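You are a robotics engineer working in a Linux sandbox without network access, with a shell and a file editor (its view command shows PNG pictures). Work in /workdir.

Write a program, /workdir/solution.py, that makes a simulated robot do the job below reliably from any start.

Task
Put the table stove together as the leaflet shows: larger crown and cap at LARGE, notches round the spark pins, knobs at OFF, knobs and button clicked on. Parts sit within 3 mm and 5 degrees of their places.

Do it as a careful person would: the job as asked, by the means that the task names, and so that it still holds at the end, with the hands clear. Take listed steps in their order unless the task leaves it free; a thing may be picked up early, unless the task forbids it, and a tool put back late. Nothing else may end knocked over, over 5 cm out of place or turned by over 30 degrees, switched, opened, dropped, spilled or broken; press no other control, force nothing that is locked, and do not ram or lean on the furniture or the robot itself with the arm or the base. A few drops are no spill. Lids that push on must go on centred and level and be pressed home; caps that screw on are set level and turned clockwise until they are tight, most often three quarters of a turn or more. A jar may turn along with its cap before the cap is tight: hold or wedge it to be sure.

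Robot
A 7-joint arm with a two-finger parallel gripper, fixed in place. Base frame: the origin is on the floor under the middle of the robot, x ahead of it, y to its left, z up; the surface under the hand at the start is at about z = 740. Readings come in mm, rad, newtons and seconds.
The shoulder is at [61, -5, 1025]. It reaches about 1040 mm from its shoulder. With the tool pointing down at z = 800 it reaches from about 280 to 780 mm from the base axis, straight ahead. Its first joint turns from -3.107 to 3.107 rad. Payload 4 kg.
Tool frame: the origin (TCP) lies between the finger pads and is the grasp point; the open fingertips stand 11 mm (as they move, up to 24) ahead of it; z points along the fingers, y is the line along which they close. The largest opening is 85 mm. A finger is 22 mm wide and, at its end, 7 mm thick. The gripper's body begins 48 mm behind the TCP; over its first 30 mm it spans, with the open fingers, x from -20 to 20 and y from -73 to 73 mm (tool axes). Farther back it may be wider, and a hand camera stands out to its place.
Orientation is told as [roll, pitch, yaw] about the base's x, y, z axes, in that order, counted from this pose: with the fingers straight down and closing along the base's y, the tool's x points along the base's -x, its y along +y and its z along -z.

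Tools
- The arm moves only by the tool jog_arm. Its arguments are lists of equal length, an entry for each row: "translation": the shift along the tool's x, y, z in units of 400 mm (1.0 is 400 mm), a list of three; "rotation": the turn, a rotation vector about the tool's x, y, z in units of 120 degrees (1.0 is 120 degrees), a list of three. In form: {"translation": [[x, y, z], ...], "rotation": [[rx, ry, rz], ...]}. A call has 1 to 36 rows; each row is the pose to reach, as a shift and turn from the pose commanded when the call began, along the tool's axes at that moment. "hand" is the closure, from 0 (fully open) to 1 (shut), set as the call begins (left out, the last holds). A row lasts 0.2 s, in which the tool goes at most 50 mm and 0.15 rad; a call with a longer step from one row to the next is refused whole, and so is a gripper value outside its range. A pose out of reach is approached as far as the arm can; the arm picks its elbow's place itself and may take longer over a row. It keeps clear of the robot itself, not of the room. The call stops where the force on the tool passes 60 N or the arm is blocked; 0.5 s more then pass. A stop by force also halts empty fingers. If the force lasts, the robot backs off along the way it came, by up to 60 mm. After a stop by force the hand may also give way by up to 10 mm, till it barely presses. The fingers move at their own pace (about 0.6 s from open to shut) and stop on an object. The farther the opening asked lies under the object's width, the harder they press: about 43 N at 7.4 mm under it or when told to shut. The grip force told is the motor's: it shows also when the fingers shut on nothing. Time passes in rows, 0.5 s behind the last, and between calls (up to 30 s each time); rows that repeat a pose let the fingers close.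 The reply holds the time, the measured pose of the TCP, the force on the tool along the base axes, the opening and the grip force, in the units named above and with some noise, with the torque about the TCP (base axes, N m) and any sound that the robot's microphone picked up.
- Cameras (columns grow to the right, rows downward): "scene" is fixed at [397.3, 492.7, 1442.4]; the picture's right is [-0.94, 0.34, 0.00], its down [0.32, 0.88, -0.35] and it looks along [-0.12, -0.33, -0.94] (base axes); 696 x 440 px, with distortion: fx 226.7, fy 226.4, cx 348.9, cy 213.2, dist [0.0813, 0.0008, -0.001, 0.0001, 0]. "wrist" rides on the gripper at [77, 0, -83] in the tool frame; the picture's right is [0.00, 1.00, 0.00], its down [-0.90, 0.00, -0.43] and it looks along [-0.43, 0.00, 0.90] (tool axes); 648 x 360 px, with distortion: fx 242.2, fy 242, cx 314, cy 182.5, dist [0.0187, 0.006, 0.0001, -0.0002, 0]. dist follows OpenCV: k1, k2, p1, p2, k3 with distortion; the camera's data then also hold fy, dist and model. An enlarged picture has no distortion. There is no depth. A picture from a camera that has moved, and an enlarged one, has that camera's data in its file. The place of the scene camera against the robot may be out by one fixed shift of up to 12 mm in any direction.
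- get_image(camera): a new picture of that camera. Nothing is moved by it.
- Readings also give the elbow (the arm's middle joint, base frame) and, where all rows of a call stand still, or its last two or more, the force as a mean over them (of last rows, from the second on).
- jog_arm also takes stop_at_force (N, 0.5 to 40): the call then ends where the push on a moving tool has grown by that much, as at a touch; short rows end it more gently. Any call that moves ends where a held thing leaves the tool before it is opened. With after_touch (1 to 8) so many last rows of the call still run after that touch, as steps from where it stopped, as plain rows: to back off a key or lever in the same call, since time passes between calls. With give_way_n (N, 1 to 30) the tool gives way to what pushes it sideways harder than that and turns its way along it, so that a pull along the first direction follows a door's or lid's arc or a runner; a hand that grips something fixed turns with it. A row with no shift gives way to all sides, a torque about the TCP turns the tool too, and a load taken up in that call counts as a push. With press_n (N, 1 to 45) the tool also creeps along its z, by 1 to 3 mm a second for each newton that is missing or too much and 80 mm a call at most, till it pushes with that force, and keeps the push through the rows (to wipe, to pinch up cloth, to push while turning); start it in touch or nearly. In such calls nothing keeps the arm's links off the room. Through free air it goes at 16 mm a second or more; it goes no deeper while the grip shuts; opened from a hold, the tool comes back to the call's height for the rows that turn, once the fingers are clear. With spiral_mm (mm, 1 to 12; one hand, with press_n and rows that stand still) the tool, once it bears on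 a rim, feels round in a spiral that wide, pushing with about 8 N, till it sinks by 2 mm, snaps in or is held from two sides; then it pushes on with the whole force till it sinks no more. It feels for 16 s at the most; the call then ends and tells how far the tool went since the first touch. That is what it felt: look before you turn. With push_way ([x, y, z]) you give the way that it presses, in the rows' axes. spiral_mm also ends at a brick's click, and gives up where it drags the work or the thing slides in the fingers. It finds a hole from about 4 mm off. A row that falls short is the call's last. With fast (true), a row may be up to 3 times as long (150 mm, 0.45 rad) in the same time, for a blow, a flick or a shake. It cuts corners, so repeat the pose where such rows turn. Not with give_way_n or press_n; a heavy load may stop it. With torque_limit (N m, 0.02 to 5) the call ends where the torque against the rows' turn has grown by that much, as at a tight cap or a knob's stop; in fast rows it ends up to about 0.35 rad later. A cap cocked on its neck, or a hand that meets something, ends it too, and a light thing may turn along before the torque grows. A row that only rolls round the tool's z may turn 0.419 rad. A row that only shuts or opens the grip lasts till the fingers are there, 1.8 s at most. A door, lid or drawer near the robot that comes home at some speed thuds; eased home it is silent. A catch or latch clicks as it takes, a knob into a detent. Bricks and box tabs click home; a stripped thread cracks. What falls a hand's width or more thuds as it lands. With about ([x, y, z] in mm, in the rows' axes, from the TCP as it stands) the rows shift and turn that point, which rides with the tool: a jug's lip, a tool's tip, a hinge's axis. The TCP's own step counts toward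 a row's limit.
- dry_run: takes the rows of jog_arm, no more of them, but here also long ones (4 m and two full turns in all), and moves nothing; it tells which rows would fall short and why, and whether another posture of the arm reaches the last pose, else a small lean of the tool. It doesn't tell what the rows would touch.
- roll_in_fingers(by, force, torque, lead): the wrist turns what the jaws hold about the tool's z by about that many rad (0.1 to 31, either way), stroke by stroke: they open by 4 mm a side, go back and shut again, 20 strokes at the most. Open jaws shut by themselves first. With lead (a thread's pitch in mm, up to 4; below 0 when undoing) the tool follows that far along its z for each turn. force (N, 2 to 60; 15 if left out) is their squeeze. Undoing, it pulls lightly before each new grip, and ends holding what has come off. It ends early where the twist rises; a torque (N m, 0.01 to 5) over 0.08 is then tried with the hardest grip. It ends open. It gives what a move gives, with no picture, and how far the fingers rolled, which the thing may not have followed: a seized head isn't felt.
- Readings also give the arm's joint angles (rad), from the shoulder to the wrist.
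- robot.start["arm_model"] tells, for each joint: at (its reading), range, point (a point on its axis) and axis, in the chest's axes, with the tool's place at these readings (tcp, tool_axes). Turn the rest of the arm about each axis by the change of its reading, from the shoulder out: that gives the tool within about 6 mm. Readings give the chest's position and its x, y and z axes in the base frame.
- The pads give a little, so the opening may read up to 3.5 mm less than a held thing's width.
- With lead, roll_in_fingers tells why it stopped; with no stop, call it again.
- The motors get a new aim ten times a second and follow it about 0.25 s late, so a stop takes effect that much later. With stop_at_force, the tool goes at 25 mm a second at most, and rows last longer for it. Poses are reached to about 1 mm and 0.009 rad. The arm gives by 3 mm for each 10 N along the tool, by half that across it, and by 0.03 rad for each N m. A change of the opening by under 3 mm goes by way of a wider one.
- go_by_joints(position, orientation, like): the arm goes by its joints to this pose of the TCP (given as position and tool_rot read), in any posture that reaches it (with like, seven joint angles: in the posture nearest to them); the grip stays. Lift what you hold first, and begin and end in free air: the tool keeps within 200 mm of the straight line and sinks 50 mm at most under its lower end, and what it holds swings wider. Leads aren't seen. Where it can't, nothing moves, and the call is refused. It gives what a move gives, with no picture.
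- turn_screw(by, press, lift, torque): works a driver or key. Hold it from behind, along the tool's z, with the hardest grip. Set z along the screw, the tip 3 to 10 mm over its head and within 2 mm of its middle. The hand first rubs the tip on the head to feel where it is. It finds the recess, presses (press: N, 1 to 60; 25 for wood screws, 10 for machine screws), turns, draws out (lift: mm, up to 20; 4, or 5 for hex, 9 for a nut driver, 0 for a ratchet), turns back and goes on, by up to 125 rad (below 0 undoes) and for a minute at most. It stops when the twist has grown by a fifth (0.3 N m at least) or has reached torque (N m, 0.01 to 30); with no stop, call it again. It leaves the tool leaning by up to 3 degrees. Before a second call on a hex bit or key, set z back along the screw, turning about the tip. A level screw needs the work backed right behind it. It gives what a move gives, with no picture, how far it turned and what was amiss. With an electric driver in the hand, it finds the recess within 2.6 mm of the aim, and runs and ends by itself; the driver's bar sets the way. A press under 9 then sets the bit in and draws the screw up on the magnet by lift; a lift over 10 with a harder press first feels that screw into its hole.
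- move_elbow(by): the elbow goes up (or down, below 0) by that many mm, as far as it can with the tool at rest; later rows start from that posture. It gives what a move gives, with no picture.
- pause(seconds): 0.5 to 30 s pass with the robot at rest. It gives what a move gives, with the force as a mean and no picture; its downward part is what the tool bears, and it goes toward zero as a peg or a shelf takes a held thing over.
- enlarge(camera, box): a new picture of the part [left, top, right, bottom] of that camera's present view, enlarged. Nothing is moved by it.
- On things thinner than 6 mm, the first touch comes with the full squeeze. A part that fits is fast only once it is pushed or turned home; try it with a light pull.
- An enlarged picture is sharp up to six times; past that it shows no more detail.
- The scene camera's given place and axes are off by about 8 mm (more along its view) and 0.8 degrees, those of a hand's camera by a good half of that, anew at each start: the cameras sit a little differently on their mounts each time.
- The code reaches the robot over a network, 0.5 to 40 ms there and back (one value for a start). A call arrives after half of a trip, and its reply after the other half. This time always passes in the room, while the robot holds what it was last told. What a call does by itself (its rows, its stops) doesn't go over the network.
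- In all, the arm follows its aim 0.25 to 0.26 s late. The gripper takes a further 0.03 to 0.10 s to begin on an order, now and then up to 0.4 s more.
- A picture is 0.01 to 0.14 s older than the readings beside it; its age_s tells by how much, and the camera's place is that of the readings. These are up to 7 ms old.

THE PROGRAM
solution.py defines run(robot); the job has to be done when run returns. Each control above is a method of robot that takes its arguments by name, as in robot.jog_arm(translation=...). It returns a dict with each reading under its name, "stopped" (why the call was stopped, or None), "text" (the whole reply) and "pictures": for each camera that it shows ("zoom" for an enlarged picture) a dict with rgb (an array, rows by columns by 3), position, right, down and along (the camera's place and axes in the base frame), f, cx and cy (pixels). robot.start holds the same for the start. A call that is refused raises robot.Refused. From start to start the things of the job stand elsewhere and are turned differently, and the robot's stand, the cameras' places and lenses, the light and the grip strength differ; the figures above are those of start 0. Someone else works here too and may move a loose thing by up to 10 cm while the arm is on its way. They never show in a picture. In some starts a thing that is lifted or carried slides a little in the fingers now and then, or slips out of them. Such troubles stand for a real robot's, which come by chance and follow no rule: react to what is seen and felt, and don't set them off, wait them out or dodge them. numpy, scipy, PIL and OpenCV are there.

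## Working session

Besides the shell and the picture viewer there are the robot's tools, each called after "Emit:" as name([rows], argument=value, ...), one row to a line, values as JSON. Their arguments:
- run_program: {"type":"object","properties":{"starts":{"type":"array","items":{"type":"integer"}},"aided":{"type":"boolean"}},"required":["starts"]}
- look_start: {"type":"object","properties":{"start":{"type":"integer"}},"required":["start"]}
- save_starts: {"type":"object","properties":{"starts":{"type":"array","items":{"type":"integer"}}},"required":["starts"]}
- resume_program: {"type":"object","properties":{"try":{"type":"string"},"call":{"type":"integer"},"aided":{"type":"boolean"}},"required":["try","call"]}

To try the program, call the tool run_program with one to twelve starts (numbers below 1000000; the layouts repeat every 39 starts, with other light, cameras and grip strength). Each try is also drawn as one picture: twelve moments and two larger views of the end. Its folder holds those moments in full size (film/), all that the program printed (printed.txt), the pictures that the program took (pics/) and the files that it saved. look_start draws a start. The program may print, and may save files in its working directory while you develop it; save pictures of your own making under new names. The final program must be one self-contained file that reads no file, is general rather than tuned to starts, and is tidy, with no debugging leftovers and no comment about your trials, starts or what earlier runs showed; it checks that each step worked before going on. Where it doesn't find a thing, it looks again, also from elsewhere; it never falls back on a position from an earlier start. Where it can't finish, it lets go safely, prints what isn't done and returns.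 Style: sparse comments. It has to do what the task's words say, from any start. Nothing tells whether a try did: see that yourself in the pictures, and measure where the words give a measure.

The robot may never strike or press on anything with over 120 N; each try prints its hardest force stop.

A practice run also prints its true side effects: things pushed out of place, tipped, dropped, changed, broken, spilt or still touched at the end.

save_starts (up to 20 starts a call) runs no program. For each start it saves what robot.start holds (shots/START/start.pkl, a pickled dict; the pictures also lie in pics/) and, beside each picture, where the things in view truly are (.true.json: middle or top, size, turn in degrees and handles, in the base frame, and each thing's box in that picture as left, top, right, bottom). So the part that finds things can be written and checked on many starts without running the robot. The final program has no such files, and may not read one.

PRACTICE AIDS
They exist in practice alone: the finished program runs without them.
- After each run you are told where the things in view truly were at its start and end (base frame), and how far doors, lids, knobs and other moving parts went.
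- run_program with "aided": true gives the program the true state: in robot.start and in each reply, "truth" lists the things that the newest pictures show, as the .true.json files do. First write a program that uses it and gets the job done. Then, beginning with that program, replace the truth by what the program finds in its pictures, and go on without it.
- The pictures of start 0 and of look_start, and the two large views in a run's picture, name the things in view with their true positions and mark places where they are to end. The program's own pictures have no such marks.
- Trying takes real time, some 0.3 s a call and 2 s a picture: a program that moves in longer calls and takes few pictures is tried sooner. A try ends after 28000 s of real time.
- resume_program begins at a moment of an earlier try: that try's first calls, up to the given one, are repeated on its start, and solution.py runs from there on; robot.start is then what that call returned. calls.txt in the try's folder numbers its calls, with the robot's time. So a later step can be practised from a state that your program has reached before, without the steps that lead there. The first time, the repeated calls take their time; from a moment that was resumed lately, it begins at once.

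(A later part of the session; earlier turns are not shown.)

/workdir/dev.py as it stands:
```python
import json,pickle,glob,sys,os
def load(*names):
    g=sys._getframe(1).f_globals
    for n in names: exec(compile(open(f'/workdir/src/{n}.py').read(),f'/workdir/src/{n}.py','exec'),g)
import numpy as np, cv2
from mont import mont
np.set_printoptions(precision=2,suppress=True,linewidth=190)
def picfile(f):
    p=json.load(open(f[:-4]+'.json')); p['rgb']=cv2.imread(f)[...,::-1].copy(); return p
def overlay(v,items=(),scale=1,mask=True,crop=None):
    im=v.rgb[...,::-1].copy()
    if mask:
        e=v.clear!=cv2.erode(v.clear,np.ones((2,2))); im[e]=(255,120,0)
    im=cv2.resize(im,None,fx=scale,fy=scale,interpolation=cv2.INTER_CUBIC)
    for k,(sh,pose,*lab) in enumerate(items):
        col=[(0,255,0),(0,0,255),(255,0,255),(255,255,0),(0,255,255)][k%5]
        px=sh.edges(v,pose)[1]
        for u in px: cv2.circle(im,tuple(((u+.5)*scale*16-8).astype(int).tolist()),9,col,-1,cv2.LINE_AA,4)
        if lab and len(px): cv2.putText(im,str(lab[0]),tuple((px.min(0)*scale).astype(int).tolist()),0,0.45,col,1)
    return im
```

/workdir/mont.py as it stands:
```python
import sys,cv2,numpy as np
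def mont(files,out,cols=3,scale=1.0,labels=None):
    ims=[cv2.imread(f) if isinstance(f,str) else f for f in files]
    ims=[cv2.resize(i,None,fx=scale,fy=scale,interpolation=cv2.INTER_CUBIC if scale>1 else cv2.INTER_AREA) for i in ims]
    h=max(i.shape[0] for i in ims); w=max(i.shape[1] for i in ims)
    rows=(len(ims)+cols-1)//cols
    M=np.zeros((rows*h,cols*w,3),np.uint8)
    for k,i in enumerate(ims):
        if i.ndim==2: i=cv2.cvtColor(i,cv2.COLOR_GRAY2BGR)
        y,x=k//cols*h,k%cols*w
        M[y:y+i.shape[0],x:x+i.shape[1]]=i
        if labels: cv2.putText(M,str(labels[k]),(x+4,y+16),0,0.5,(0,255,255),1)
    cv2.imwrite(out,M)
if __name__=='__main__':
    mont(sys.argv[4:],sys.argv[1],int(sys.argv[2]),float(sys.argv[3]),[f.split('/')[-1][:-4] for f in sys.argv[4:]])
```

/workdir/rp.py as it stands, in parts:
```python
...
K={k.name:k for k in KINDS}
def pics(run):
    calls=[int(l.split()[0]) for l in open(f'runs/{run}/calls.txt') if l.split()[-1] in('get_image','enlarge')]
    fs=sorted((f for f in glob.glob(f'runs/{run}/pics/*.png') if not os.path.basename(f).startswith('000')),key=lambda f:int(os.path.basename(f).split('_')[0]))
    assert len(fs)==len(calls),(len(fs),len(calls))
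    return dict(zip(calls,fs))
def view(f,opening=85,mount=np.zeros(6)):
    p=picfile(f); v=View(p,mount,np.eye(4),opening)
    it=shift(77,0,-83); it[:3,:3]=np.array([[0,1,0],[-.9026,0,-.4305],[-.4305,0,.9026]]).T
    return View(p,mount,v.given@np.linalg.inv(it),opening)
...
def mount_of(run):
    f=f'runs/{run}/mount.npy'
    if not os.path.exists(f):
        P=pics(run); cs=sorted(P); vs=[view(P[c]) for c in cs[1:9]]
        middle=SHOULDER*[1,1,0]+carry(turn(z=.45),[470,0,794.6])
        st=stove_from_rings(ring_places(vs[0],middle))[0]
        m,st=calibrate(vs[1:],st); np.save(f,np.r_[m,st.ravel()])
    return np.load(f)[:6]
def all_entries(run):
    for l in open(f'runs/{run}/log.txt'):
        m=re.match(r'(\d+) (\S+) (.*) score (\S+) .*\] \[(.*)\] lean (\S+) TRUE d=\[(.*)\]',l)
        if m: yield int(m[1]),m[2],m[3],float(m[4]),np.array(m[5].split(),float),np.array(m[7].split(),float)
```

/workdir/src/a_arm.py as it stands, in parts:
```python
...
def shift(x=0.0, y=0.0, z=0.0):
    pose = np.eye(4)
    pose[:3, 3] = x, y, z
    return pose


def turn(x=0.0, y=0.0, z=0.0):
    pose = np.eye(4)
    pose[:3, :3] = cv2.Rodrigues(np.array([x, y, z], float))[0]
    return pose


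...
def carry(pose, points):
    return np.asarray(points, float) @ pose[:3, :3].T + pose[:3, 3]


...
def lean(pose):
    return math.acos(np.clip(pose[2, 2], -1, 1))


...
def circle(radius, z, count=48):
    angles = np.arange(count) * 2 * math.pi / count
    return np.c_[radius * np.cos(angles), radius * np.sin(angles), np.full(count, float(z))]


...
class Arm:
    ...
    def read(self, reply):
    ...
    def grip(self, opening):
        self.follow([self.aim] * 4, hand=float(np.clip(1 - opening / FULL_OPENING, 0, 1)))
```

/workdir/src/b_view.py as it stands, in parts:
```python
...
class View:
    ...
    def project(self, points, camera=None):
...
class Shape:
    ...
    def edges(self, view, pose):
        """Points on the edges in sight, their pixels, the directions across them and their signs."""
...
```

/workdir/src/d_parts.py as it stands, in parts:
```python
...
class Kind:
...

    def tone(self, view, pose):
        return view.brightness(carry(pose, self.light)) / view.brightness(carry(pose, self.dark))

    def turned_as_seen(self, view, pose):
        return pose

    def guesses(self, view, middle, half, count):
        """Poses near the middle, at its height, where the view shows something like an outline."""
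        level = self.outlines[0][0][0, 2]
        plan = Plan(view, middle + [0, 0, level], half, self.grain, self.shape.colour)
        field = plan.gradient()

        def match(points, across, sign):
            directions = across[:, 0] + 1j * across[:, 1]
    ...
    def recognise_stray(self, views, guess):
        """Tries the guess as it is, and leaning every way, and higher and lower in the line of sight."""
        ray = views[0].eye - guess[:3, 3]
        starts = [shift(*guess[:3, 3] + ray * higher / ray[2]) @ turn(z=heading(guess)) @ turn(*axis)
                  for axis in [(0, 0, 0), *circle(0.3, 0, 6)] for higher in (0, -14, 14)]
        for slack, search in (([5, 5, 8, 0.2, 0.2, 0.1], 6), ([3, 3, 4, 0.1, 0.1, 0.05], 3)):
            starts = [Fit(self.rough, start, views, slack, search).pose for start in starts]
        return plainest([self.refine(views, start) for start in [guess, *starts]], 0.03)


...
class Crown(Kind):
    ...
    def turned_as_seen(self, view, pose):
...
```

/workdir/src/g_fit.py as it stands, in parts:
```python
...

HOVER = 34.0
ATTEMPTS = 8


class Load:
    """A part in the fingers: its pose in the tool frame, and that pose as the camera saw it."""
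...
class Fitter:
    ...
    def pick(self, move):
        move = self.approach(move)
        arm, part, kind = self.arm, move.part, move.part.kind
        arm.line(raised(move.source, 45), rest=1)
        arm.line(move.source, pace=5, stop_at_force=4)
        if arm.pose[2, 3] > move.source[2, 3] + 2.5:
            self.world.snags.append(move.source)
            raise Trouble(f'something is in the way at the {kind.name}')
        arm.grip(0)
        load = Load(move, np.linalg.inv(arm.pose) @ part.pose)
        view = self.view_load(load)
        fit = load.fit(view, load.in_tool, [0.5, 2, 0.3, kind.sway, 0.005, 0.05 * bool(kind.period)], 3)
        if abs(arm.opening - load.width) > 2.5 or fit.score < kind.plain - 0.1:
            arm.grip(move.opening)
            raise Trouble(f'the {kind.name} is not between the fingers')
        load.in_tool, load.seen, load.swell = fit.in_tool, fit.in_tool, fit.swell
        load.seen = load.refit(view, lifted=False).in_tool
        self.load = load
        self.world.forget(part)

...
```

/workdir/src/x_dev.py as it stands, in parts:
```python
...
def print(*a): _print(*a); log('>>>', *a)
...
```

View /workdir/v/m1.png

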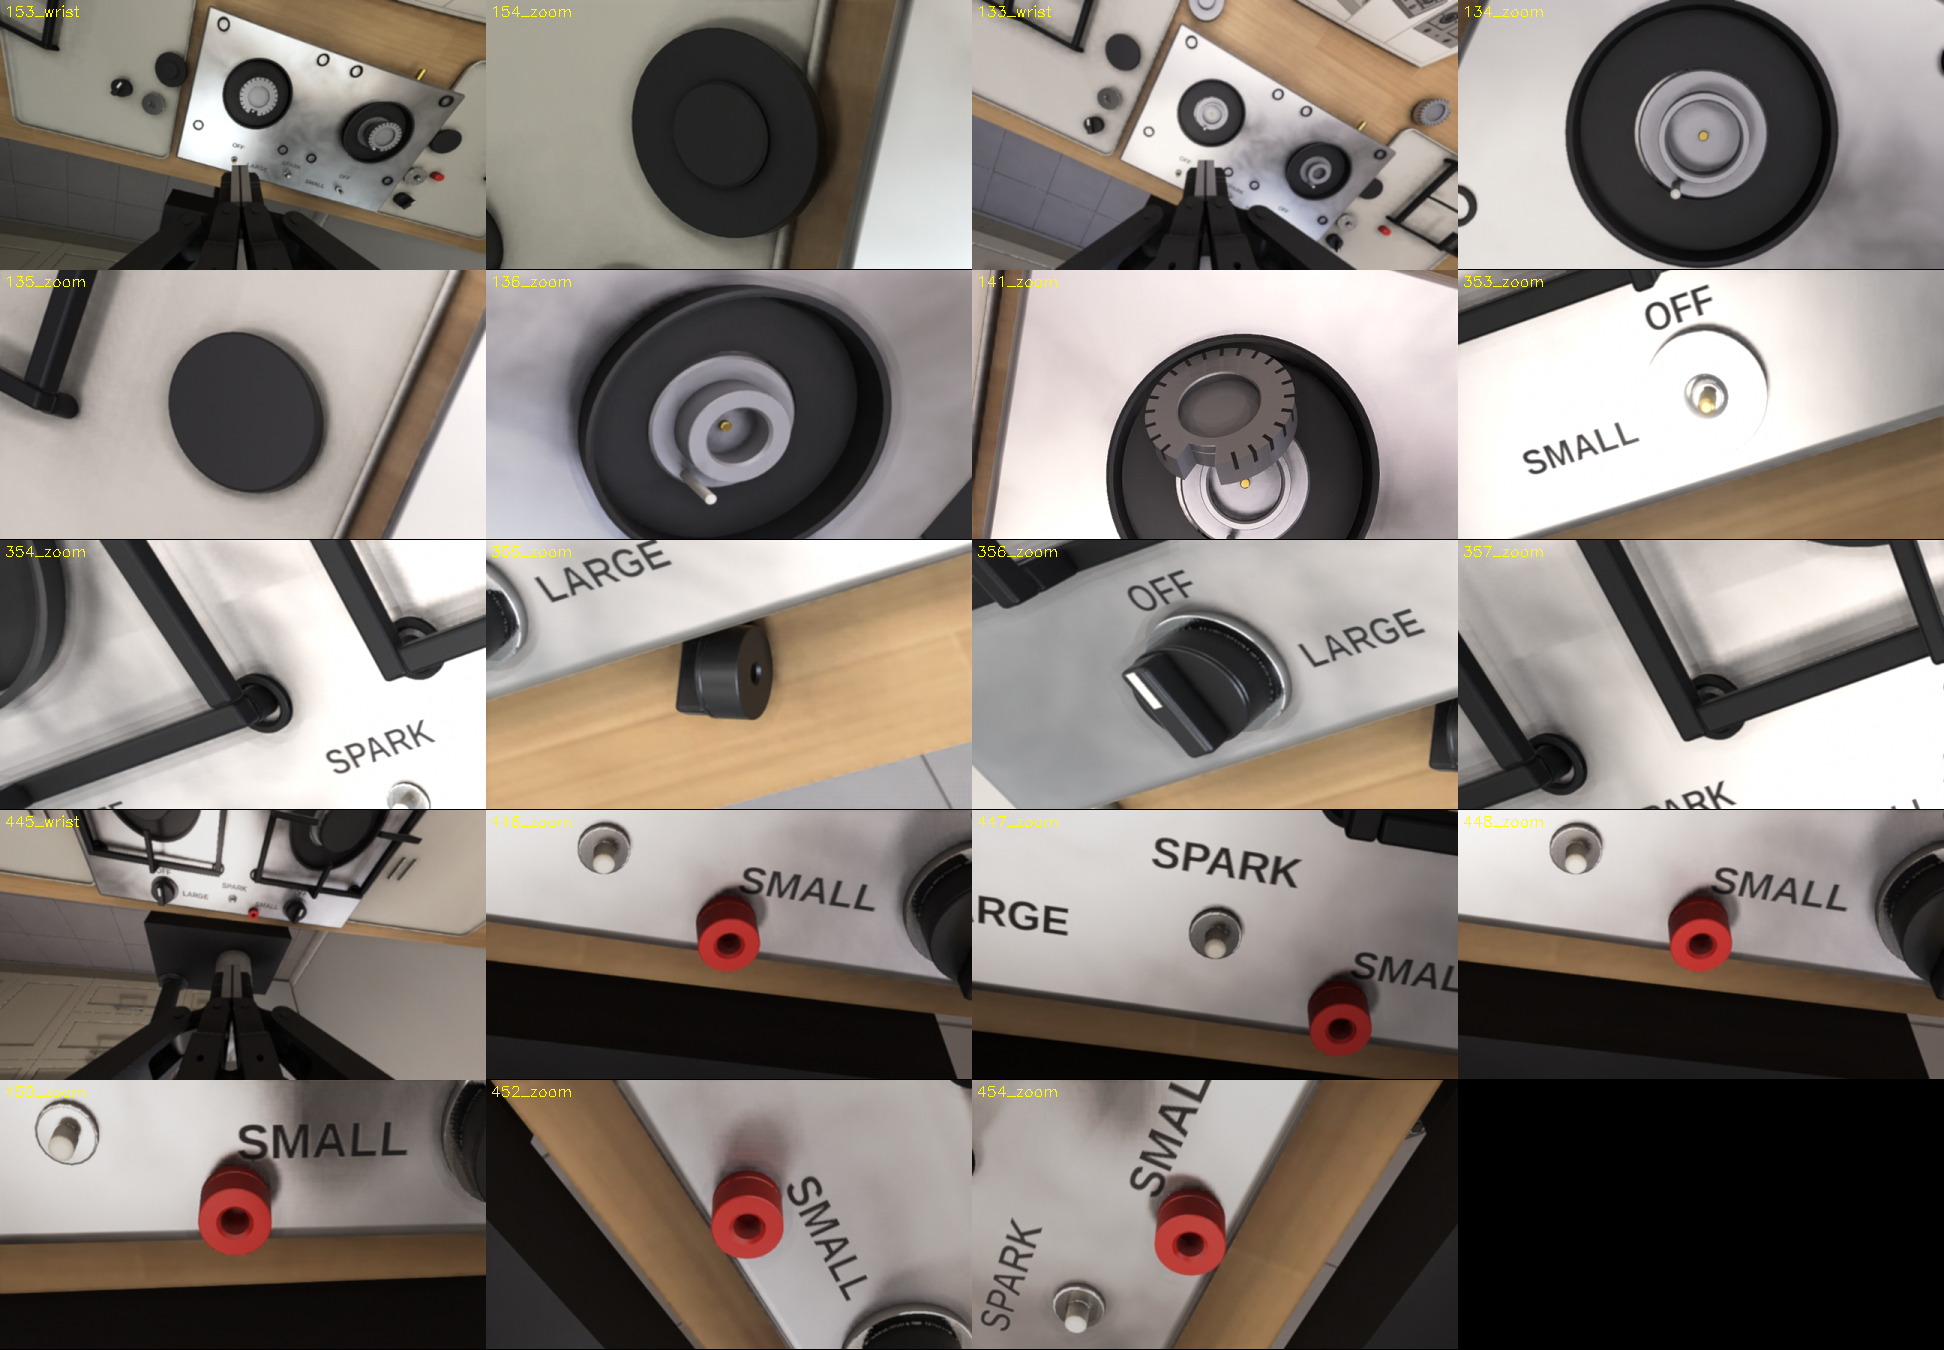

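```bash
cd /workdir; cp -r src old/src_027; cat data.py; grep -n "stray\|>>>" runs/027_start84/log.txt | sed -n 1,40p | cut -c1-220
```

```text
from dev import *
def kind_of(t):
    n=t['name']
    for w,k in (('pan support','support'),('drip','pan'),('large notched','crownL'),('small notched','crownS'),('large flame','capL'),('small flame','capS'),('bezel','bezel'),('pointer','knob'),('button','button')):
        if w in n: return k
def datasets(pat='runs/01[45]_*/data.pkl'):
    for f in sorted(glob.glob(pat)):
        yield f.split('/')[1],pickle.load(open(f,'rb'))
def true_pose(t):
    k=kind_of(t); a=np.radians(t['yaw']+(90 if k=='knob' else 0)); T=np.eye(4); T[:2,:2]=[[np.cos(a),-np.sin(a)],[np.sin(a),np.cos(a)]]
    T[:3,3]=[*t['centre'][:2],t['foot_top_z'][0]]; return T
def kinds(g): return dict(pan=g['PAN'],support=g['SUPPORT'],crownL=g['CROWNS']['large'],crownS=g['CROWNS']['small'],capL=g['CAPS']['large'],capS=g['CAPS']['small'],bezel=g['BEZEL'],knob=g['KNOB'],button=g['BUTTON'])
72:>>> Trying again: the drip pan is not between the fingers.
76:>>> search drip pan level
127:>>> Trying again: DROP.
130:116 stray1 large crown score 0.17 sight 1.00 swell -0.1 [ 0.3  0.2 -1.1  0.8 -0.6 -0.3] [353.8 478.3 797.3] lean 24.1 TRUE d=[ -1.3 -20.4 -11.6] yaw 12 tilt 42
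131:117 stray1 large crown score 0.00 sight 1.00 swell -0.0 [ 0.4 -0.4  1.  -0.  -0.5 -0.8] [179.  637.8 747.1] lean 5.3 TRUE d=[-171.4  138.2  -61. ] yaw 154 tilt 42
132:118 stray1 large crown score 0.25 sight 1.00 swell -0.2 [ 0.6 -0.5 -0.1 -1.8 -1.4  0.2] [349.6 497.7 806.1] lean 13.8 TRUE d=[-0.4  0.9 -2.2] yaw -9 tilt 42
133:119 stray1 large crown score 0.13 sight 1.00 swell -0.1 [0.3 0.3 0.  2.  0.5 0.5] [490.7 326.8 794.9] lean 22.9 TRUE d=[ 140.4 -168.4  -13.9] yaw 160 tilt 42
134:120 stray1 large crown score 0.12 sight 1.00 swell -0.1 [-0.1 -0.1  0.3 -1.7  1.6 -2.1] [506.3 323.4 801. ] lean 13.2 TRUE d=[ 154.2 -177.6   -7.3] yaw 140 tilt 42
135:>>> search large crown misses
136:>>> DROP large crown from [-125.   35.   62.] to [-124.   40.   23.] tilt 42 call 120
138:123 stray1 large crown score 0.09 sight 1.00 swell 0.1 [-0.2  0.1 -0.8 -0.5  0.7  0.2] [343.5 473.5 827.8] lean 13.9 TRUE d=[ -9.9 -25.   19.5] yaw 7 tilt 42
139:124 stray1 large crown score 0.00 sight 1.00 swell -0.0 [ 0.3 -0.2  0.8 -0.1 -0.7 -1.5] [179.  637.2 746.8] lean 5.2 TRUE d=[-171.4  137.5  -61.2] yaw 148 tilt 42
140:125 stray1 large crown score 0.22 sight 1.00 swell 0.1 [ 0.4 -0.4 -0.1 -0.9 -0.8  0.4] [351.3 498.7 803.3] lean 7.1 TRUE d=[ 0.3  0.9 -4.8] yaw -141 tilt 42
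141:126 stray1 large crown score 0.19 sight 1.00 swell 0.1 [ 0.4 -0.5 -0.9 -1.4  1.2 -0.8] [506.1 310.2 771.7] lean 21.2 TRUE d=[ 158.2 -186.8  -37. ] yaw 144 tilt 42
142:>>> search large crown misses
145:130 stray1 large crown score 0.21 sight 1.00 swell 0.1 [-0.3 -0.7  0.4  0.5  0.9  1. ] [776.7 320.3 747.5] lean 23.0 TRUE d=[  6.1 -10.8   6.7] yaw 52 tilt 0
146:131 stray1 large crown score 0.00 sight 1.00 swell 0.3 [-0.4 -0.3  0.5  0.2  2.7 -1.4] [683.9 240.  736.5] lean 4.7 TRUE d=[-86.3 -94.7  -3.6] yaw 42 tilt 0
147:>>> search large crown misses
149:134 stray1 large crown score 0.11 sight 1.00 swell -0.0 [-0.2  0.3 -0.2 -0.7  1.1  0.6] [673.9 226.2 749.8] lean 10.0 TRUE d=[ -98.8 -108.5    9.6] yaw 45 tilt 0
150:135 stray1 large crown score 0.00 sight 1.00 swell -0.0 [-0.1  0.1 -1.8 -2.7  2.2  0.6] [581.5 101.8 819.6] lean 14.5 TRUE d=[-187.  -232.8   79.3] yaw 45 tilt 0
151:>>> search large crown misses
154:139 stray1 large crown score 0.25 sight 0.83 swell -0.3 [-0.  -0.2  0.4 -0.3  0.5  1.8] [252.5 241.  839.1] lean 4.8 TRUE d=[ -98.5 -258.8   31. ] yaw -98 tilt 42
155:>>> search large crown misses
157:142 stray1 large crown score 0.00 sight 1.00 swell -0.1 [0.1 0.5 1.  0.4 0.2 0.3] [166.8 641.  745.2] lean 4.7 TRUE d=[-184.9  141.6  -62.8] yaw -90 tilt 42
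158:143 stray1 large crown score 0.15 sight 1.00 swell -0.0 [ 0.2 -0.2 -0.7  0.3 -1.1  0.6] [244.7 500.5 836.1] lean 8.3 TRUE d=[-105.3    0.5   28. ] yaw -89 tilt 42
159:>>> search large crown misses
161:>>> search large crown misses
163:150 stray1 large crown score 0.12 sight 1.00 swell 0.1 [-0.1 -0.4 -1.5 -2.8 -0.2 -0.4] [349.9 474.3 804. ] lean 20.9 TRUE d=[  1.2 -27.4  -4.7] yaw 11 tilt 42
164:151 stray1 large crown score 0.00 sight 1.00 swell 0.0 [ 0.4 -0.2  1.  -0.  -0.9 -1.1] [178.2 637.7 746.2] lean 5.5 TRUE d=[-172.1  138.   -61.9] yaw 148 tilt 42
165:152 stray1 large crown score 0.22 sight 1.00 swell -0.4 [ 0.2  0.1 -0.   0.7  0.3 -0.4] [350.  496.4 808.5] lean 16.4 TRUE d=[-0.3  0.1  0.1] yaw 70 tilt 42
166:153 stray1 large crown score 0.12 sight 1.00 swell 0.1 [-0.1 -0.2 -0.3 -0.9  1.1  0.5] [486.6 321.7 814.3] lean 23.9 TRUE d=[ 136.3 -173.4    5.4] yaw 139 tilt 42
167:>>> search large crown misses
169:156 stray1 large crown score 0.00 sight 1.00 swell 0.1 [-0.4 -0.3  0.4  0.2 -0.6 -1. ] [501.4 315.  787.2] lean 17.3 TRUE d=[ 149.7 -181.1  -21.3] yaw 142 tilt 42
170:157 stray1 large crown score 0.16 sight 1.00 swell 0.1 [ 0.5  0.3  0.1  0.6 -1.  -1.7] [348.4 468.1 780.6] lean 12.0 TRUE d=[ -1.5 -29.1 -27.7] yaw 142 tilt 42
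171:158 stray1 large crown score 0.00 sight 1.00 swell -0.1 [-0.3 -0.4  0.2 -1.2  0.2 -0.8] [662.9 249.1 756.9] lean 12.0 TRUE d=[-108.5  -88.    16.7] yaw 43 tilt 0
172:159 stray1 large crown score 0.00 sight 1.00 swell -0.1 [ 0.2  0.1 -0.   0.1 -0.5 -0.7] [508.6 136.6 794.2] lean 5.5 TRUE d=[-261.7 -199.1   54.1] yaw 43 tilt 0
173:>>> search large crown misses
175:162 stray1 large crown score 0.17 sight 1.00 swell -0.1 [-0.3  0.3  0.1  0.8  0.6 -1. ] [355.5 475.6 813. ] lean 27.3 TRUE d=[  0.3 -21.7   3.9] yaw 114 tilt 42
176:163 stray1 large crown score 0.25 sight 1.00 swell -0.3 [-0.3  0.   0.5 -1.6  1.6 -0.2] [351.9 492.9 822.3] lean 19.8 TRUE d=[-0.5 -3.  13.7] yaw -37 tilt 42
177:>>> search large crown misses
```

```bash
cd /workdir; grep -n "button" runs/027_start86/log.txt | cut -c1-220 | head -40; grep -n ">>>" runs/027_start8[125]/log.txt | cut -c1-200
```

```text
16:26 recognise<examine spark button score 0.90 sight 1.00 swell -0.3 [-0.2  0.  -0.3 -0.1  0.1 -0.3] [ 344.5 -343.9  741.8] lean 0.7 TRUE d=[-1.4  0.1 -2.4] yaw -0 tilt 0
500:385 recognise<examine spark button score 1.00 sight 1.00 swell 0.1 [ 0.   0.1  0.5  0.3 -0.1  0.1] [ 346.2 -344.8  743.4] lean 0.6 TRUE d=[ 0.2 -0.8 -0.8] yaw 0 tilt 0
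503:388 measure<approach spark button score 0.99 sight 1.00 swell -0.1 [-0.1  0.4  0.4  0.8  1.   0. ] [ 346.1 -344.4  743.9] lean 1.8 TRUE d=[ 0.2 -0.5 -0.3] yaw -0 tilt 0
504:388 measure<approach spark button score 0.98 sight 1.00 swell -0.1 [-0.  0. -0. -0.  0. -0.] [ 346.1 -344.4  743.9] lean 1.8 TRUE d=[ 0.2 -0.5 -0.3] yaw -0 tilt 0
505:388 measure<approach spark button score 0.99 sight 1.00 swell -0.3 [ 0.1 -0.  -0.1 -0.   0.  -0. ] [ 346.1 -344.4  743.7] lean 0.0 TRUE d=[ 0.1 -0.4 -0.5] yaw -0 tilt 0
509:392 pick<fill spark button score 0.91 sight 0.55 swell -0.3 [ 0.1  0.3 -0.2 -0.1  0.   0. ] [ 345.4 -345.   743.6] lean 0.2 TRUE d=[-0.6 -1.  -0.6] yaw -0 tilt 0
510:392 pick<fill spark button score 0.91 sight 0.55 swell -0.3 [-0.   0.  -0.1 -0.   0.   0. ] [ 345.4 -344.9  743.6] lean 0.2 TRUE d=[-0.6 -0.9 -0.6] yaw -0 tilt 0
511:392 pick<fill spark button score 0.91 sight 0.55 swell -0.3 [-0.   0.  -0.1 -0.   0.   0. ] [ 345.4 -344.9  743.6] lean 0.2 TRUE d=[-0.6 -0.9 -0.6] yaw -0 tilt 0
512:392 pick<fill spark button score 0.91 sight 0.55 swell -0.3 [-0.   0.  -0.1 -0.  -0.   0. ] [ 345.4 -344.9  743.6] lean 0.2 TRUE d=[-0.6 -0.9 -0.6] yaw -0 tilt 0
521:402 stray1 spark button score 0.00 sight 1.00 swell 0.0 [0. 0. 0. 0. 0. 0.] [277.5  31.1 797.6] lean 0.0 TRUE d=[18.5 39.1  2.4] yaw -0 tilt 180
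522:403 stray1 spark button score 0.87 sight 1.00 swell 0.9 [ 1.1  0.4  1.7 -0.2 -0.1 -0.2] [253.4 -10.1 787.9] lean 1.0 TRUE d=[-5.7 -2.  -7.3] yaw -0 tilt 180
526:409 stray3 spark button score 0.95 sight 1.00 swell -0.5 [ 0.  -0.   0.   0.   0.  -0.2] [259.   -8.4 796.2] lean 0.4 TRUE d=[-0.  -0.3  1. ] yaw -0 tilt 180
527:>>> search spark button stray
528:>>> DROP spark button from [   4. -108.   65.] to [  39. -125.    7.] tilt 180 call 409
532:415 stray3 spark button score 0.95 sight 1.00 swell -0.5 [-0.2  0.2  0.1 -0.3  0.1 -0.6] [258.8  -8.2 796.3] lean 0.5 TRUE d=[-0.2 -0.1  1.1] yaw -0 tilt 180
535:418 measure<approach spark button score 0.94 sight 1.00 swell -0.5 [ 0.1 -0.1 -0.2  0.  -0.1  0. ] [258.9  -8.2 796. ] lean 0.5 TRUE d=[-0.2 -0.2  0.8] yaw 0 tilt 180
536:418 measure<approach spark button score 0.89 sight 1.00 swell -0.5 [-0. -0. -0.  0. -0.  0.] [258.9  -8.2 796. ] lean 0.5 TRUE d=[-0.2 -0.2  0.8] yaw 0 tilt 180
537:418 measure<approach spark button score 0.90 sight 1.00 swell 0.2 [-0.8  0.3  0.1 -0.  -0.   0. ] [258.1  -7.9 794.7] lean 0.0 TRUE d=[-0.9  0.1 -0.5] yaw 0 tilt 180
541:422 pick<fill spark button score 0.91 sight 0.55 swell 0.8 [0.2 0.1 0.5 0.  0.1 0. ] [257.5  -8.5 795.1] lean 0.2 TRUE d=[-1.4 -0.5 -0.1] yaw -0 tilt 179
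542:422 pick<fill spark button score 0.91 sight 0.55 swell 0.8 [ 0.1 -0.1  0.2 -0.   0.  -0. ] [257.7  -8.6 795.3] lean 0.2 TRUE d=[-1.3 -0.6  0.1] yaw -0 tilt 179
543:422 pick<fill spark button score 0.91 sight 0.55 swell 0.8 [ 0.1 -0.1  0.2 -0.   0.  -0. ] [257.7  -8.6 795.3] lean 0.2 TRUE d=[-1.3 -0.6  0.1] yaw -0 tilt 179
544:422 pick<fill spark button score 0.91 sight 0.55 swell 0.8 [ 0.1 -0.   0.1 -0.   0.  -0. ] [257.7  -8.6 795.3] lean 0.2 TRUE d=[-1.3 -0.6  0.1] yaw -0 tilt 179
547:425 check_load<g spark button score 0.93 sight 0.55 swell 0.8 [-0.3  0.1 -0.3 -0.   0.  -0. ] [277.   30.3 832. ] lean 0.3 TRUE d=[-1.  -0.7 -0.2] yaw -0 tilt 179
548:425 check_load<g spark button score 0.93 sight 0.55 swell 0.8 [-0.3  0.1 -0.3 -0.   0.  -0. ] [277.   30.3 832. ] lean 0.3 TRUE d=[-1.  -0.7 -0.2] yaw -0 tilt 179
549:425 check_load<g spark button score 0.93 sight 0.55 swell 0.8 [-0.3  0.1 -0.3 -0.   0.  -0. ] [277.   30.3 832. ] lean 0.3 TRUE d=[-1.  -0.7 -0.2] yaw -0 tilt 179
550:slide spark button [ 0.  0.  0. -0. -0. -0.] 18.2
553:down spark button [ 0.3  0.1  7.9  0.  -0.3  0.2] True [ 0.6 -1.   1.6]
554:428 check_load<g spark button score 0.95 sight 0.55 swell 0.8 [-0.1  0.1 -0.1  0.   0.   0. ] [277.5  30.4 805.8] lean 0.2 TRUE d=[-1.5 -0.6 -0.4] yaw -0 tilt 179
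555:428 check_load<g spark button score 0.95 sight 0.55 swell 0.8 [-0.1  0.1 -0.1  0.   0.   0. ] [277.5  30.4 805.8] lean 0.2 TRUE d=[-1.5 -0.6 -0.4] yaw -0 tilt 179
556:428 check_load<g spark button score 0.95 sight 0.55 swell 0.8 [-0.1  0.  -0.1  0.   0.   0. ] [277.5  30.4 805.8] lean 0.2 TRUE d=[-1.5 -0.6 -0.4] yaw -0 tilt 179
557:slide spark button [ 0.  0.  0. -0. -0. -0.] 18.2
560:home spark button False [-1.3 -2.7  8.   0.1 -0.4 -0.1] []
563:433 check_load<g spark button score 0.93 sight 0.55 swell 0.8 [-0.3  0.1 -0.3 -0.   0.  -0. ] [276.4  30.3 831.6] lean 0.3 TRUE d=[-1.6 -0.7  0.4] yaw 0 tilt 179
564:433 check_load<g spark button score 0.93 sight 0.55 swell 0.8 [-0.3  0.1 -0.3 -0.   0.  -0. ] [276.4  30.3 831.6] lean 0.3 TRUE d=[-1.6 -0.7  0.4] yaw 0 tilt 179
565:433 check_load<g spark button score 0.93 sight 0.55 swell 0.8 [-0.3  0.1 -0.3 -0.   0.  -0. ] [276.4  30.2 831.6] lean 0.3 TRUE d=[-1.6 -0.7  0.4] yaw 0 tilt 179
566:slide spark button [ 0.  0.  0. -0. -0. -0.] 18.2
569:down spark button [-0.2 -0.6  8.  -0.2  0.2 -0.1] True [ 0.5 -0.3  2.4]
570:436 check_load<g spark button score 0.94 sight 0.55 swell 0.8 [-0.1  0.1 -0.1 -0.   0.   0. ] [276.7  29.4 805.9] lean 0.3 TRUE d=[-1.3 -0.5 -0.3] yaw 0 tilt 179
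571:436 check_load<g spark button score 0.94 sight 0.55 swell 0.8 [-0.1  0.1 -0.1 -0.   0.   0. ] [276.7  29.4 805.9] lean 0.3 TRUE d=[-1.3 -0.5 -0.3] yaw 0 tilt 179
572:436 check_load<g spark button score 0.94 sight 0.55 swell 0.8 [-0.1  0.  -0.1  0.   0.  -0. ] [276.7  29.4 806. ] lean 0.3 TRUE d=[-1.3 -0.6 -0.2] yaw 0 tilt 179
runs/027_start81/log.txt:162:>>> Trying again: DROP.
runs/027_start81/log.txt:166:>>> search large cap level
runs/027_start81/log.txt:167:>>> DROP large cap from [-246.   12.   63.] to [-268.   11.  -41.] tilt 171 call 130
runs/027_start81/log.txt:173:>>> Trying again: the large cap cannot be gripped where it lies.
runs/027_start81/log.txt:176:>>> search large cap level
runs/027_start81/log.txt:182:>>> Trying again: the large cap cannot be gripped where it lies.
runs/027_start81/log.txt:185:>>> search large cap level
runs/027_start81/log.txt:191:>>> Trying again: the large cap cannot be gripped where it lies.
runs/027_start81/log.txt:194:>>> search large cap level
runs/027_start81/log.txt:200:>>> Trying again: the large cap cannot be gripped where it lies.
runs/027_start81/log.txt:203:>>> search large cap level
runs/027_start81/log.txt:209:>>> Trying again: the large cap cannot be gripped where it lies.
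runs/027_start81/log.txt:212:>>> search large cap level
runs/027_start81/log.txt:218:>>> Trying again: the large cap cannot be gripped where it lies.
runs/027_start81/log.txt:221:>>> search large cap level
runs/027_start81/log.txt:227:>>> Trying again: the large cap cannot be gripped where it lies.
runs/027_start81/log.txt:229:>>> Stopped: the large cap could not be seated. Not in place: large cap, small cap, pan support, pan support, knob bezel, knob bezel, knob, knob, spark button.
runs/027_start82/log.txt:46:>>> Trying again: DROP.
runs/027_start82/log.txt:55:>>> search drip pan stray
runs/027_start82/log.txt:56:>>> DROP drip pan from [-110.   20.   57.] to [-111.   18.    8.] tilt 0 call 66
runs/027_start82/log.txt:62:>>> in its seat drip pan
runs/027_start82/log.txt:113:>>> Trying again: DROP.
runs/027_start82/log.txt:119:>>> search large crown misses
runs/027_start82/log.txt:120:>>> DROP large crown from [-211.  124.   55.] to [-206.  175.  -44.] tilt 180 call 113
runs/027_start82/log.txt:125:>>> search large crown misses
runs/027_start82/log.txt:129:>>> search large crown misses
runs/027_start82/log.txt:134:>>> search large crown misses
runs/027_start82/log.txt:137:>>> search large crown misses
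runs/027_start82/log.txt:141:>>> search large crown misses
runs/027_start82/log.txt:145:>>> search large crown misses
runs/027_start82/log.txt:150:>>> search large crown misses
runs/027_start82/log.txt:156:>>> search large crown misses
runs/027_start82/log.txt:159:>>> search large crown misses
runs/027_start82/log.txt:165:>>> search large crown misses
runs/027_start82/log.txt:168:>>> search large crown misses
runs/027_start82/log.txt:174:>>> search large crown misses
runs/027_start82/log.txt:178:>>> search large crown misses
runs/027_start82/log.txt:183:>>> search large crown misses
runs/027_start82/log.txt:186:>>> search large crown misses
runs/027_start82/log.txt:191:>>> search large crown misses
runs/027_start82/log.txt:198:>>> search large crown misses
runs/027_start82/log.txt:203:>>> search large crown misses
runs/027_start82/log.txt:207:>>> search large crown misses
runs/027_start82/log.txt:210:>>> search large crown misses
runs/027_start82/log.txt:212:>>> search large crown misses
runs/027_start82/log.txt:218:>>> search large crown misses
runs/027_start82/log.txt:225:>>> search large crown misses
runs/027_start82/log.txt:229:>>> search large crown misses
runs/027_start82/log.txt:231:>>> Stopped: no large crown was found. Not in place: large crown, small crown, large cap, small cap, pan support, pan support, knob bezel, knob bezel, knob, knob, spark bu
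runs/027_start85/log.txt:39:>>> Trying again: the drip pan is not between the fingers.
runs/027_start85/log.txt:43:>>> search drip pan level
runs/027_start85/log.txt:148:>>> Trying again: DROP.
runs/027_start85/log.txt:152:>>> search small crown level
runs/027_start85/log.txt:153:>>> DROP small crown from [302. 107.  13.] to [302. 107. -41.] tilt 0 call 124
runs/027_start85/log.txt:381:>>> Trying again: DROP.
runs/027_start85/log.txt:385:>>> search knob level
runs/027_start85/log.txt:386:>>> DROP knob from [-114. -171.   65.] to [-114. -171.  -43.] tilt 0 call 270
runs/027_start85/log.txt:442:>>> Trying again: DROP.
runs/027_start85/log.txt:455:>>> search knob misses
runs/027_start85/log.txt:456:>>> DROP knob from [ 133. -160.   66.] to [ -74. -166.  -39.] tilt 90 call 323
runs/027_start85/log.txt:467:>>> search knob misses
runs/027_start85/log.txt:474:>>> search knob misses
runs/027_start85/log.txt:481:>>> search knob misses
runs/027_start85/log.txt:486:>>> search knob misses
runs/027_start85/log.txt:491:>>> search knob misses
runs/027_start85/log.txt:494:>>> search knob misses
runs/027_start85/log.txt:498:>>> search knob misses
runs/027_start85/log.txt:510:>>> search knob misses
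runs/027_start85/log.txt:515:>>> search knob misses
runs/027_start85/log.txt:520:>>> search knob misses
runs/027_start85/log.txt:526:>>> search knob misses
runs/027_start85/log.txt:538:>>> search knob misses
runs/027_start85/log.txt:544:>>> search knob misses
runs/027_start85/log.txt:546:>>> search knob misses
runs/027_start85/log.txt:552:>>> search knob misses
runs/027_start85/log.txt:567:>>> search knob misses
runs/027_start85/log.txt:572:>>> search knob misses
runs/027_start85/log.txt:574:>>> search knob misses
runs/027_start85/log.txt:579:>>> search knob misses
runs/027_start85/log.txt:586:>>> search knob misses
runs/027_start85/log.txt:593:>>> search knob misses
runs/027_start85/log.txt:596:>>> search knob misses
runs/027_start85/log.txt:600:>>> search knob misses
runs/027_start85/log.txt:607:>>> search knob misses
runs/027_start85/log.txt:609:>>> Stopped: no knob was found. Not in place: knob, spark button.
```

```bash
cd /workdir; python3 - <<'E'
import re
p='src/g_fit.py'; s=open(p).read()
s=s.replace("""        arm.grip(0)
        load = Load(""","""        arm.grip(move.hold.width - SQUEEZE)
        load = Load(""")
s=s.replace("""HOVER = 34.0
ATTEMPTS = 8
""","""HOVER = 34.0
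SQUEEZE = 13.0          # an opening this far under a part's width gives the hardest grip
ATTEMPTS = 8
""")
open(p,'w').write(s)
p='src/d_parts.py'; s=open(p).read()
s=s.replace("""                  for axis in [(0, 0, 0), *circle(0.3, 0, 6)] for higher in (0, -14, 14)]""","""                  for axis in [(0, 0, 0), *circle(0.3, 0, 6), *circle(0.65, 0, 8)] for higher in (0, -14, 14)]""")
s=s.replace("""    def tone(self, view, pose):
        colours = view.pick(view.rgb""","""    def turned_as_seen(self, view, pose):
        \"\"\"Upside down, its outline is the same, but the socket shows.\"\"\"
        def redness(radius):
            return np.median(view.pick(view.rgb, view.project(carry(pose, circle(radius, self.height, 16))))[:, 0]) + 10.0

        flipped = pose @ shift(z=self.height) @ turn(x=math.pi)
        return flipped if pose[2, 2] > 0 and redness(1.8) < 0.6 * redness(6.3) else pose

    def tone(self, view, pose):
        colours = view.pick(view.rgb""")
open(p,'w').write(s)
E
cat > t37.py <<'E'
from rp import *
import time
# button flipped vs. upright
for run in ['027_start86']+[os.path.basename(d) for d in sorted(glob.glob('runs/026*'))]:
    P=pics(run); m=mount_of(run)
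    out=[]
    for c,who,name,sc,pos,d in all_entries(run):
        if name=='spark button' and who.split('<')[0] in('recognise','stray3','stray1') and sc>0.6 and c in P:
            v=view(P[c],85,m); pose=shift(*pos)
            r=lambda radius: np.median(v.pick(v.rgb, v.project(carry(pose, circle(radius, 13.6, 16))))[:, 0]) + 10.0
            out.append((c,round(r(1.8)/r(6.3),2)))
    print(run,out)
run='027_start84'; P=pics(run); m=mount_of(run)
for c,pos in ((118,[349.6,497.7,806.1]),(125,[351.3,498.7,803.3]),(152,[350,496.4,808.5]),(163,[351.9,492.9,822.3])):
    v=view(P[c],0,m); t=time.time()
    f=K['large crown'].recognise_stray([v],shift(*pos)); print(c,f.score,f.pose[:3,3],np.degrees(lean(f.pose)),time.time()-t)
E
python3 t37.py
```

```text
027_start86 [(26, np.float64(1.0)), (385, np.float64(0.99)), (403, np.float64(0.32)), (409, np.float64(0.41)), (415, np.float64(0.43)), (456, np.float64(0.44)), (498, np.float64(0.45)), (540, np.float64(0.44)), (582, np.float64(0.45)), (622, np.float64(0.44)), (664, np.float64(0.45))]
026_start67 [(24, np.float64(1.0)), (257, np.float64(1.0))]
026_start68 [(23, np.float64(1.0)), (262, np.float64(1.0))]
026_start69 [(22, np.float64(1.0)), (273, np.float64(1.0))]
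026_start70 [(24, np.float64(0.98)), (269, np.float64(1.0))]
026_start71 [(23, np.float64(1.0)), (294, np.float64(1.0))]
026_start72 [(24, np.float64(1.01)), (267, np.float64(0.99))]
026_start73 [(28, np.float64(1.01)), (276, np.float64(1.0))]
026_start74 [(24, np.float64(1.0)), (266, np.float64(1.0))]
026_start75 [(25, np.float64(1.0)), (262, np.float64(1.0))]
026_start76 [(24, np.float64(1.0)), (267, np.float64(1.0))]
026_start77 [(26, np.float64(1.0)), (260, np.float64(1.0))]
026_start79 [(23, np.float64(1.0)), (267, np.float64(1.0))]
118 0.2602135676605231 [349.87 497.78 805.9 ] 13.363849057171848 0.8226883411407471
125 0.24575519794273573 [346.43 496.07 820.85] 17.434970077877345 0.8534204959869385
152 0.26906801250311585 [348.15 496.09 813.4 ] 35.51781973195951 0.8485705852508545
163 0.25995512584173613 [351.42 494.9  815.75] 35.52664249893833 0.8078038692474365
```

```bash
cd /workdir; sed -i 's/redness(1.8) < 0.6 \* redness/redness(1.8) < 0.7 * redness/' src/d_parts.py; cat > t38.py <<'E'
from rp import *
from mont import mont
import time
def overlay(v, shape, pose, label):
    im = v.rgb[..., ::-1].copy()
    for u in shape.edges(v, pose)[1]: cv2.circle(im, tuple((u * 16).astype(int).tolist()), 9, (0, 255, 0), -1, cv2.LINE_AA, 4)
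    cv2.putText(im, label, (4, 16), 0, 0.55, (0, 255, 255), 1); return im
run='027_start84'; P=pics(run); m=mount_of(run); ims=[]
k=K['large crown']
for c,pos in ((118,[349.6,497.7,806.1]),(125,[351.3,498.7,803.3]),(152,[350,496.4,808.5]),(163,[351.9,492.9,822.3])):
    v=view(P[c],0,m); t=time.time()
    f=k.recognise_stray([v],shift(*pos)); ims.append(overlay(v,k.shape,f.pose,f'{c} {f.score:.2f} {np.degrees(lean(f.pose)):.0f}'))
mont(ims,'v/m1.png',2,1.4)
E
python3 t38.py
```

```text
(no output)
```

View /workdir/v/m1.png

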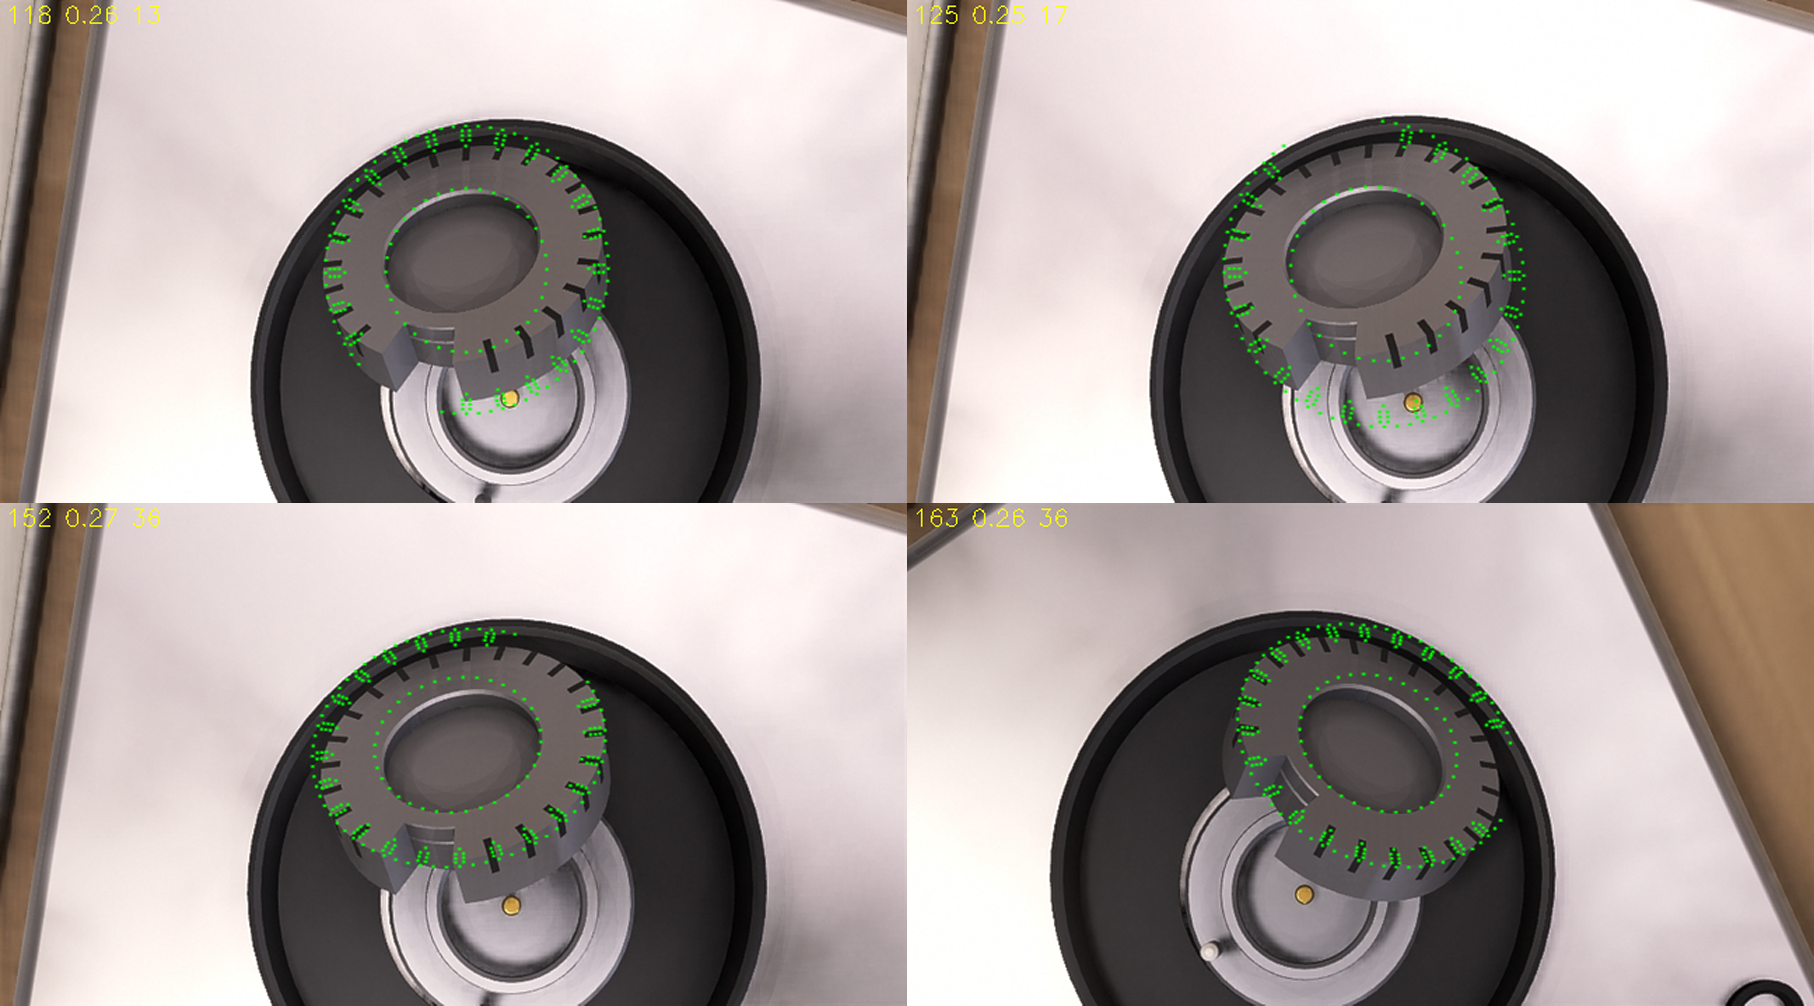

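```bash
cd /workdir; for d in runs/0{17,18,19,20,21,22,23,24,25,26,27}*; do if [ -f $d/log.txt ]; then n=$(grep -c "DROP" $d/log.txt); echo "$d drops=$n: $(grep '>>> Trying' $d/log.txt | grep -v DROP | sed 's/>>> Trying again: //' | cut -c1-70 | uniq -c | tr '\n' '|' | cut -c1-260)"; fi; done | grep -v ": $"; ls -d runs/0{17,18,19,20,21,22,23,24,25,26,27}* | wc -l
```

```text
runs/023_start12 drops=8:       2 the knob does not sit right.|
runs/023_start13 drops=8:       1 the arm was stopped on its way: stopped in row 3: the held thing left |      3 the knob does not sit right.|
runs/023_start14 drops=0:       2 the arm was stopped on its way: out of reach.|      1 real slip.|     14 the arm was stopped on its way: out of reach.|
runs/023_start16 drops=8:       1 the large cap does not go home.|      7 the spark button cannot be gripped where it lies.|
runs/024_start46 drops=0:       1 the knob does not sit right.|      5 something is in the way at the knob.|      1 the knob has moved.|
runs/024_start48 drops=0:       1 the pan support slipped out of the fingers.|      1 the arm was stopped on its way: stopped in row 1: the held thing left |
runs/024_start49 drops=0:       1 the knob bezel does not sit right.|
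runs/024_start50 drops=0:       1 the drip pan slipped out of the fingers.|      1 the arm was stopped on its way: stopped in row 1: the held thing left |      1 the arm was stopped on its way: stopped in row 9: the held thing left |
runs/024_start58 drops=0:       1 the knob has moved.|
runs/024_start59 drops=0:       1 the spark button has moved.|      2 something is in the way at the spark button.|
runs/024_start60 drops=0:       2 the spark button does not go home.|
runs/025_start50 drops=0:       1 the drip pan has moved.|      1 the knob bezel does not go home.|
runs/025_start65 drops=0:       1 the drip pan has moved.|
runs/027_start81 drops=2:       7 the large cap cannot be gripped where it lies.|
runs/027_start84 drops=2:       1 the drip pan is not between the fingers.|
runs/027_start85 drops=6:       1 the drip pan is not between the fingers.|
runs/027_start86 drops=8:       1 the knob bezel is not between the fingers.|      7 the spark button does not go home.|
69
```

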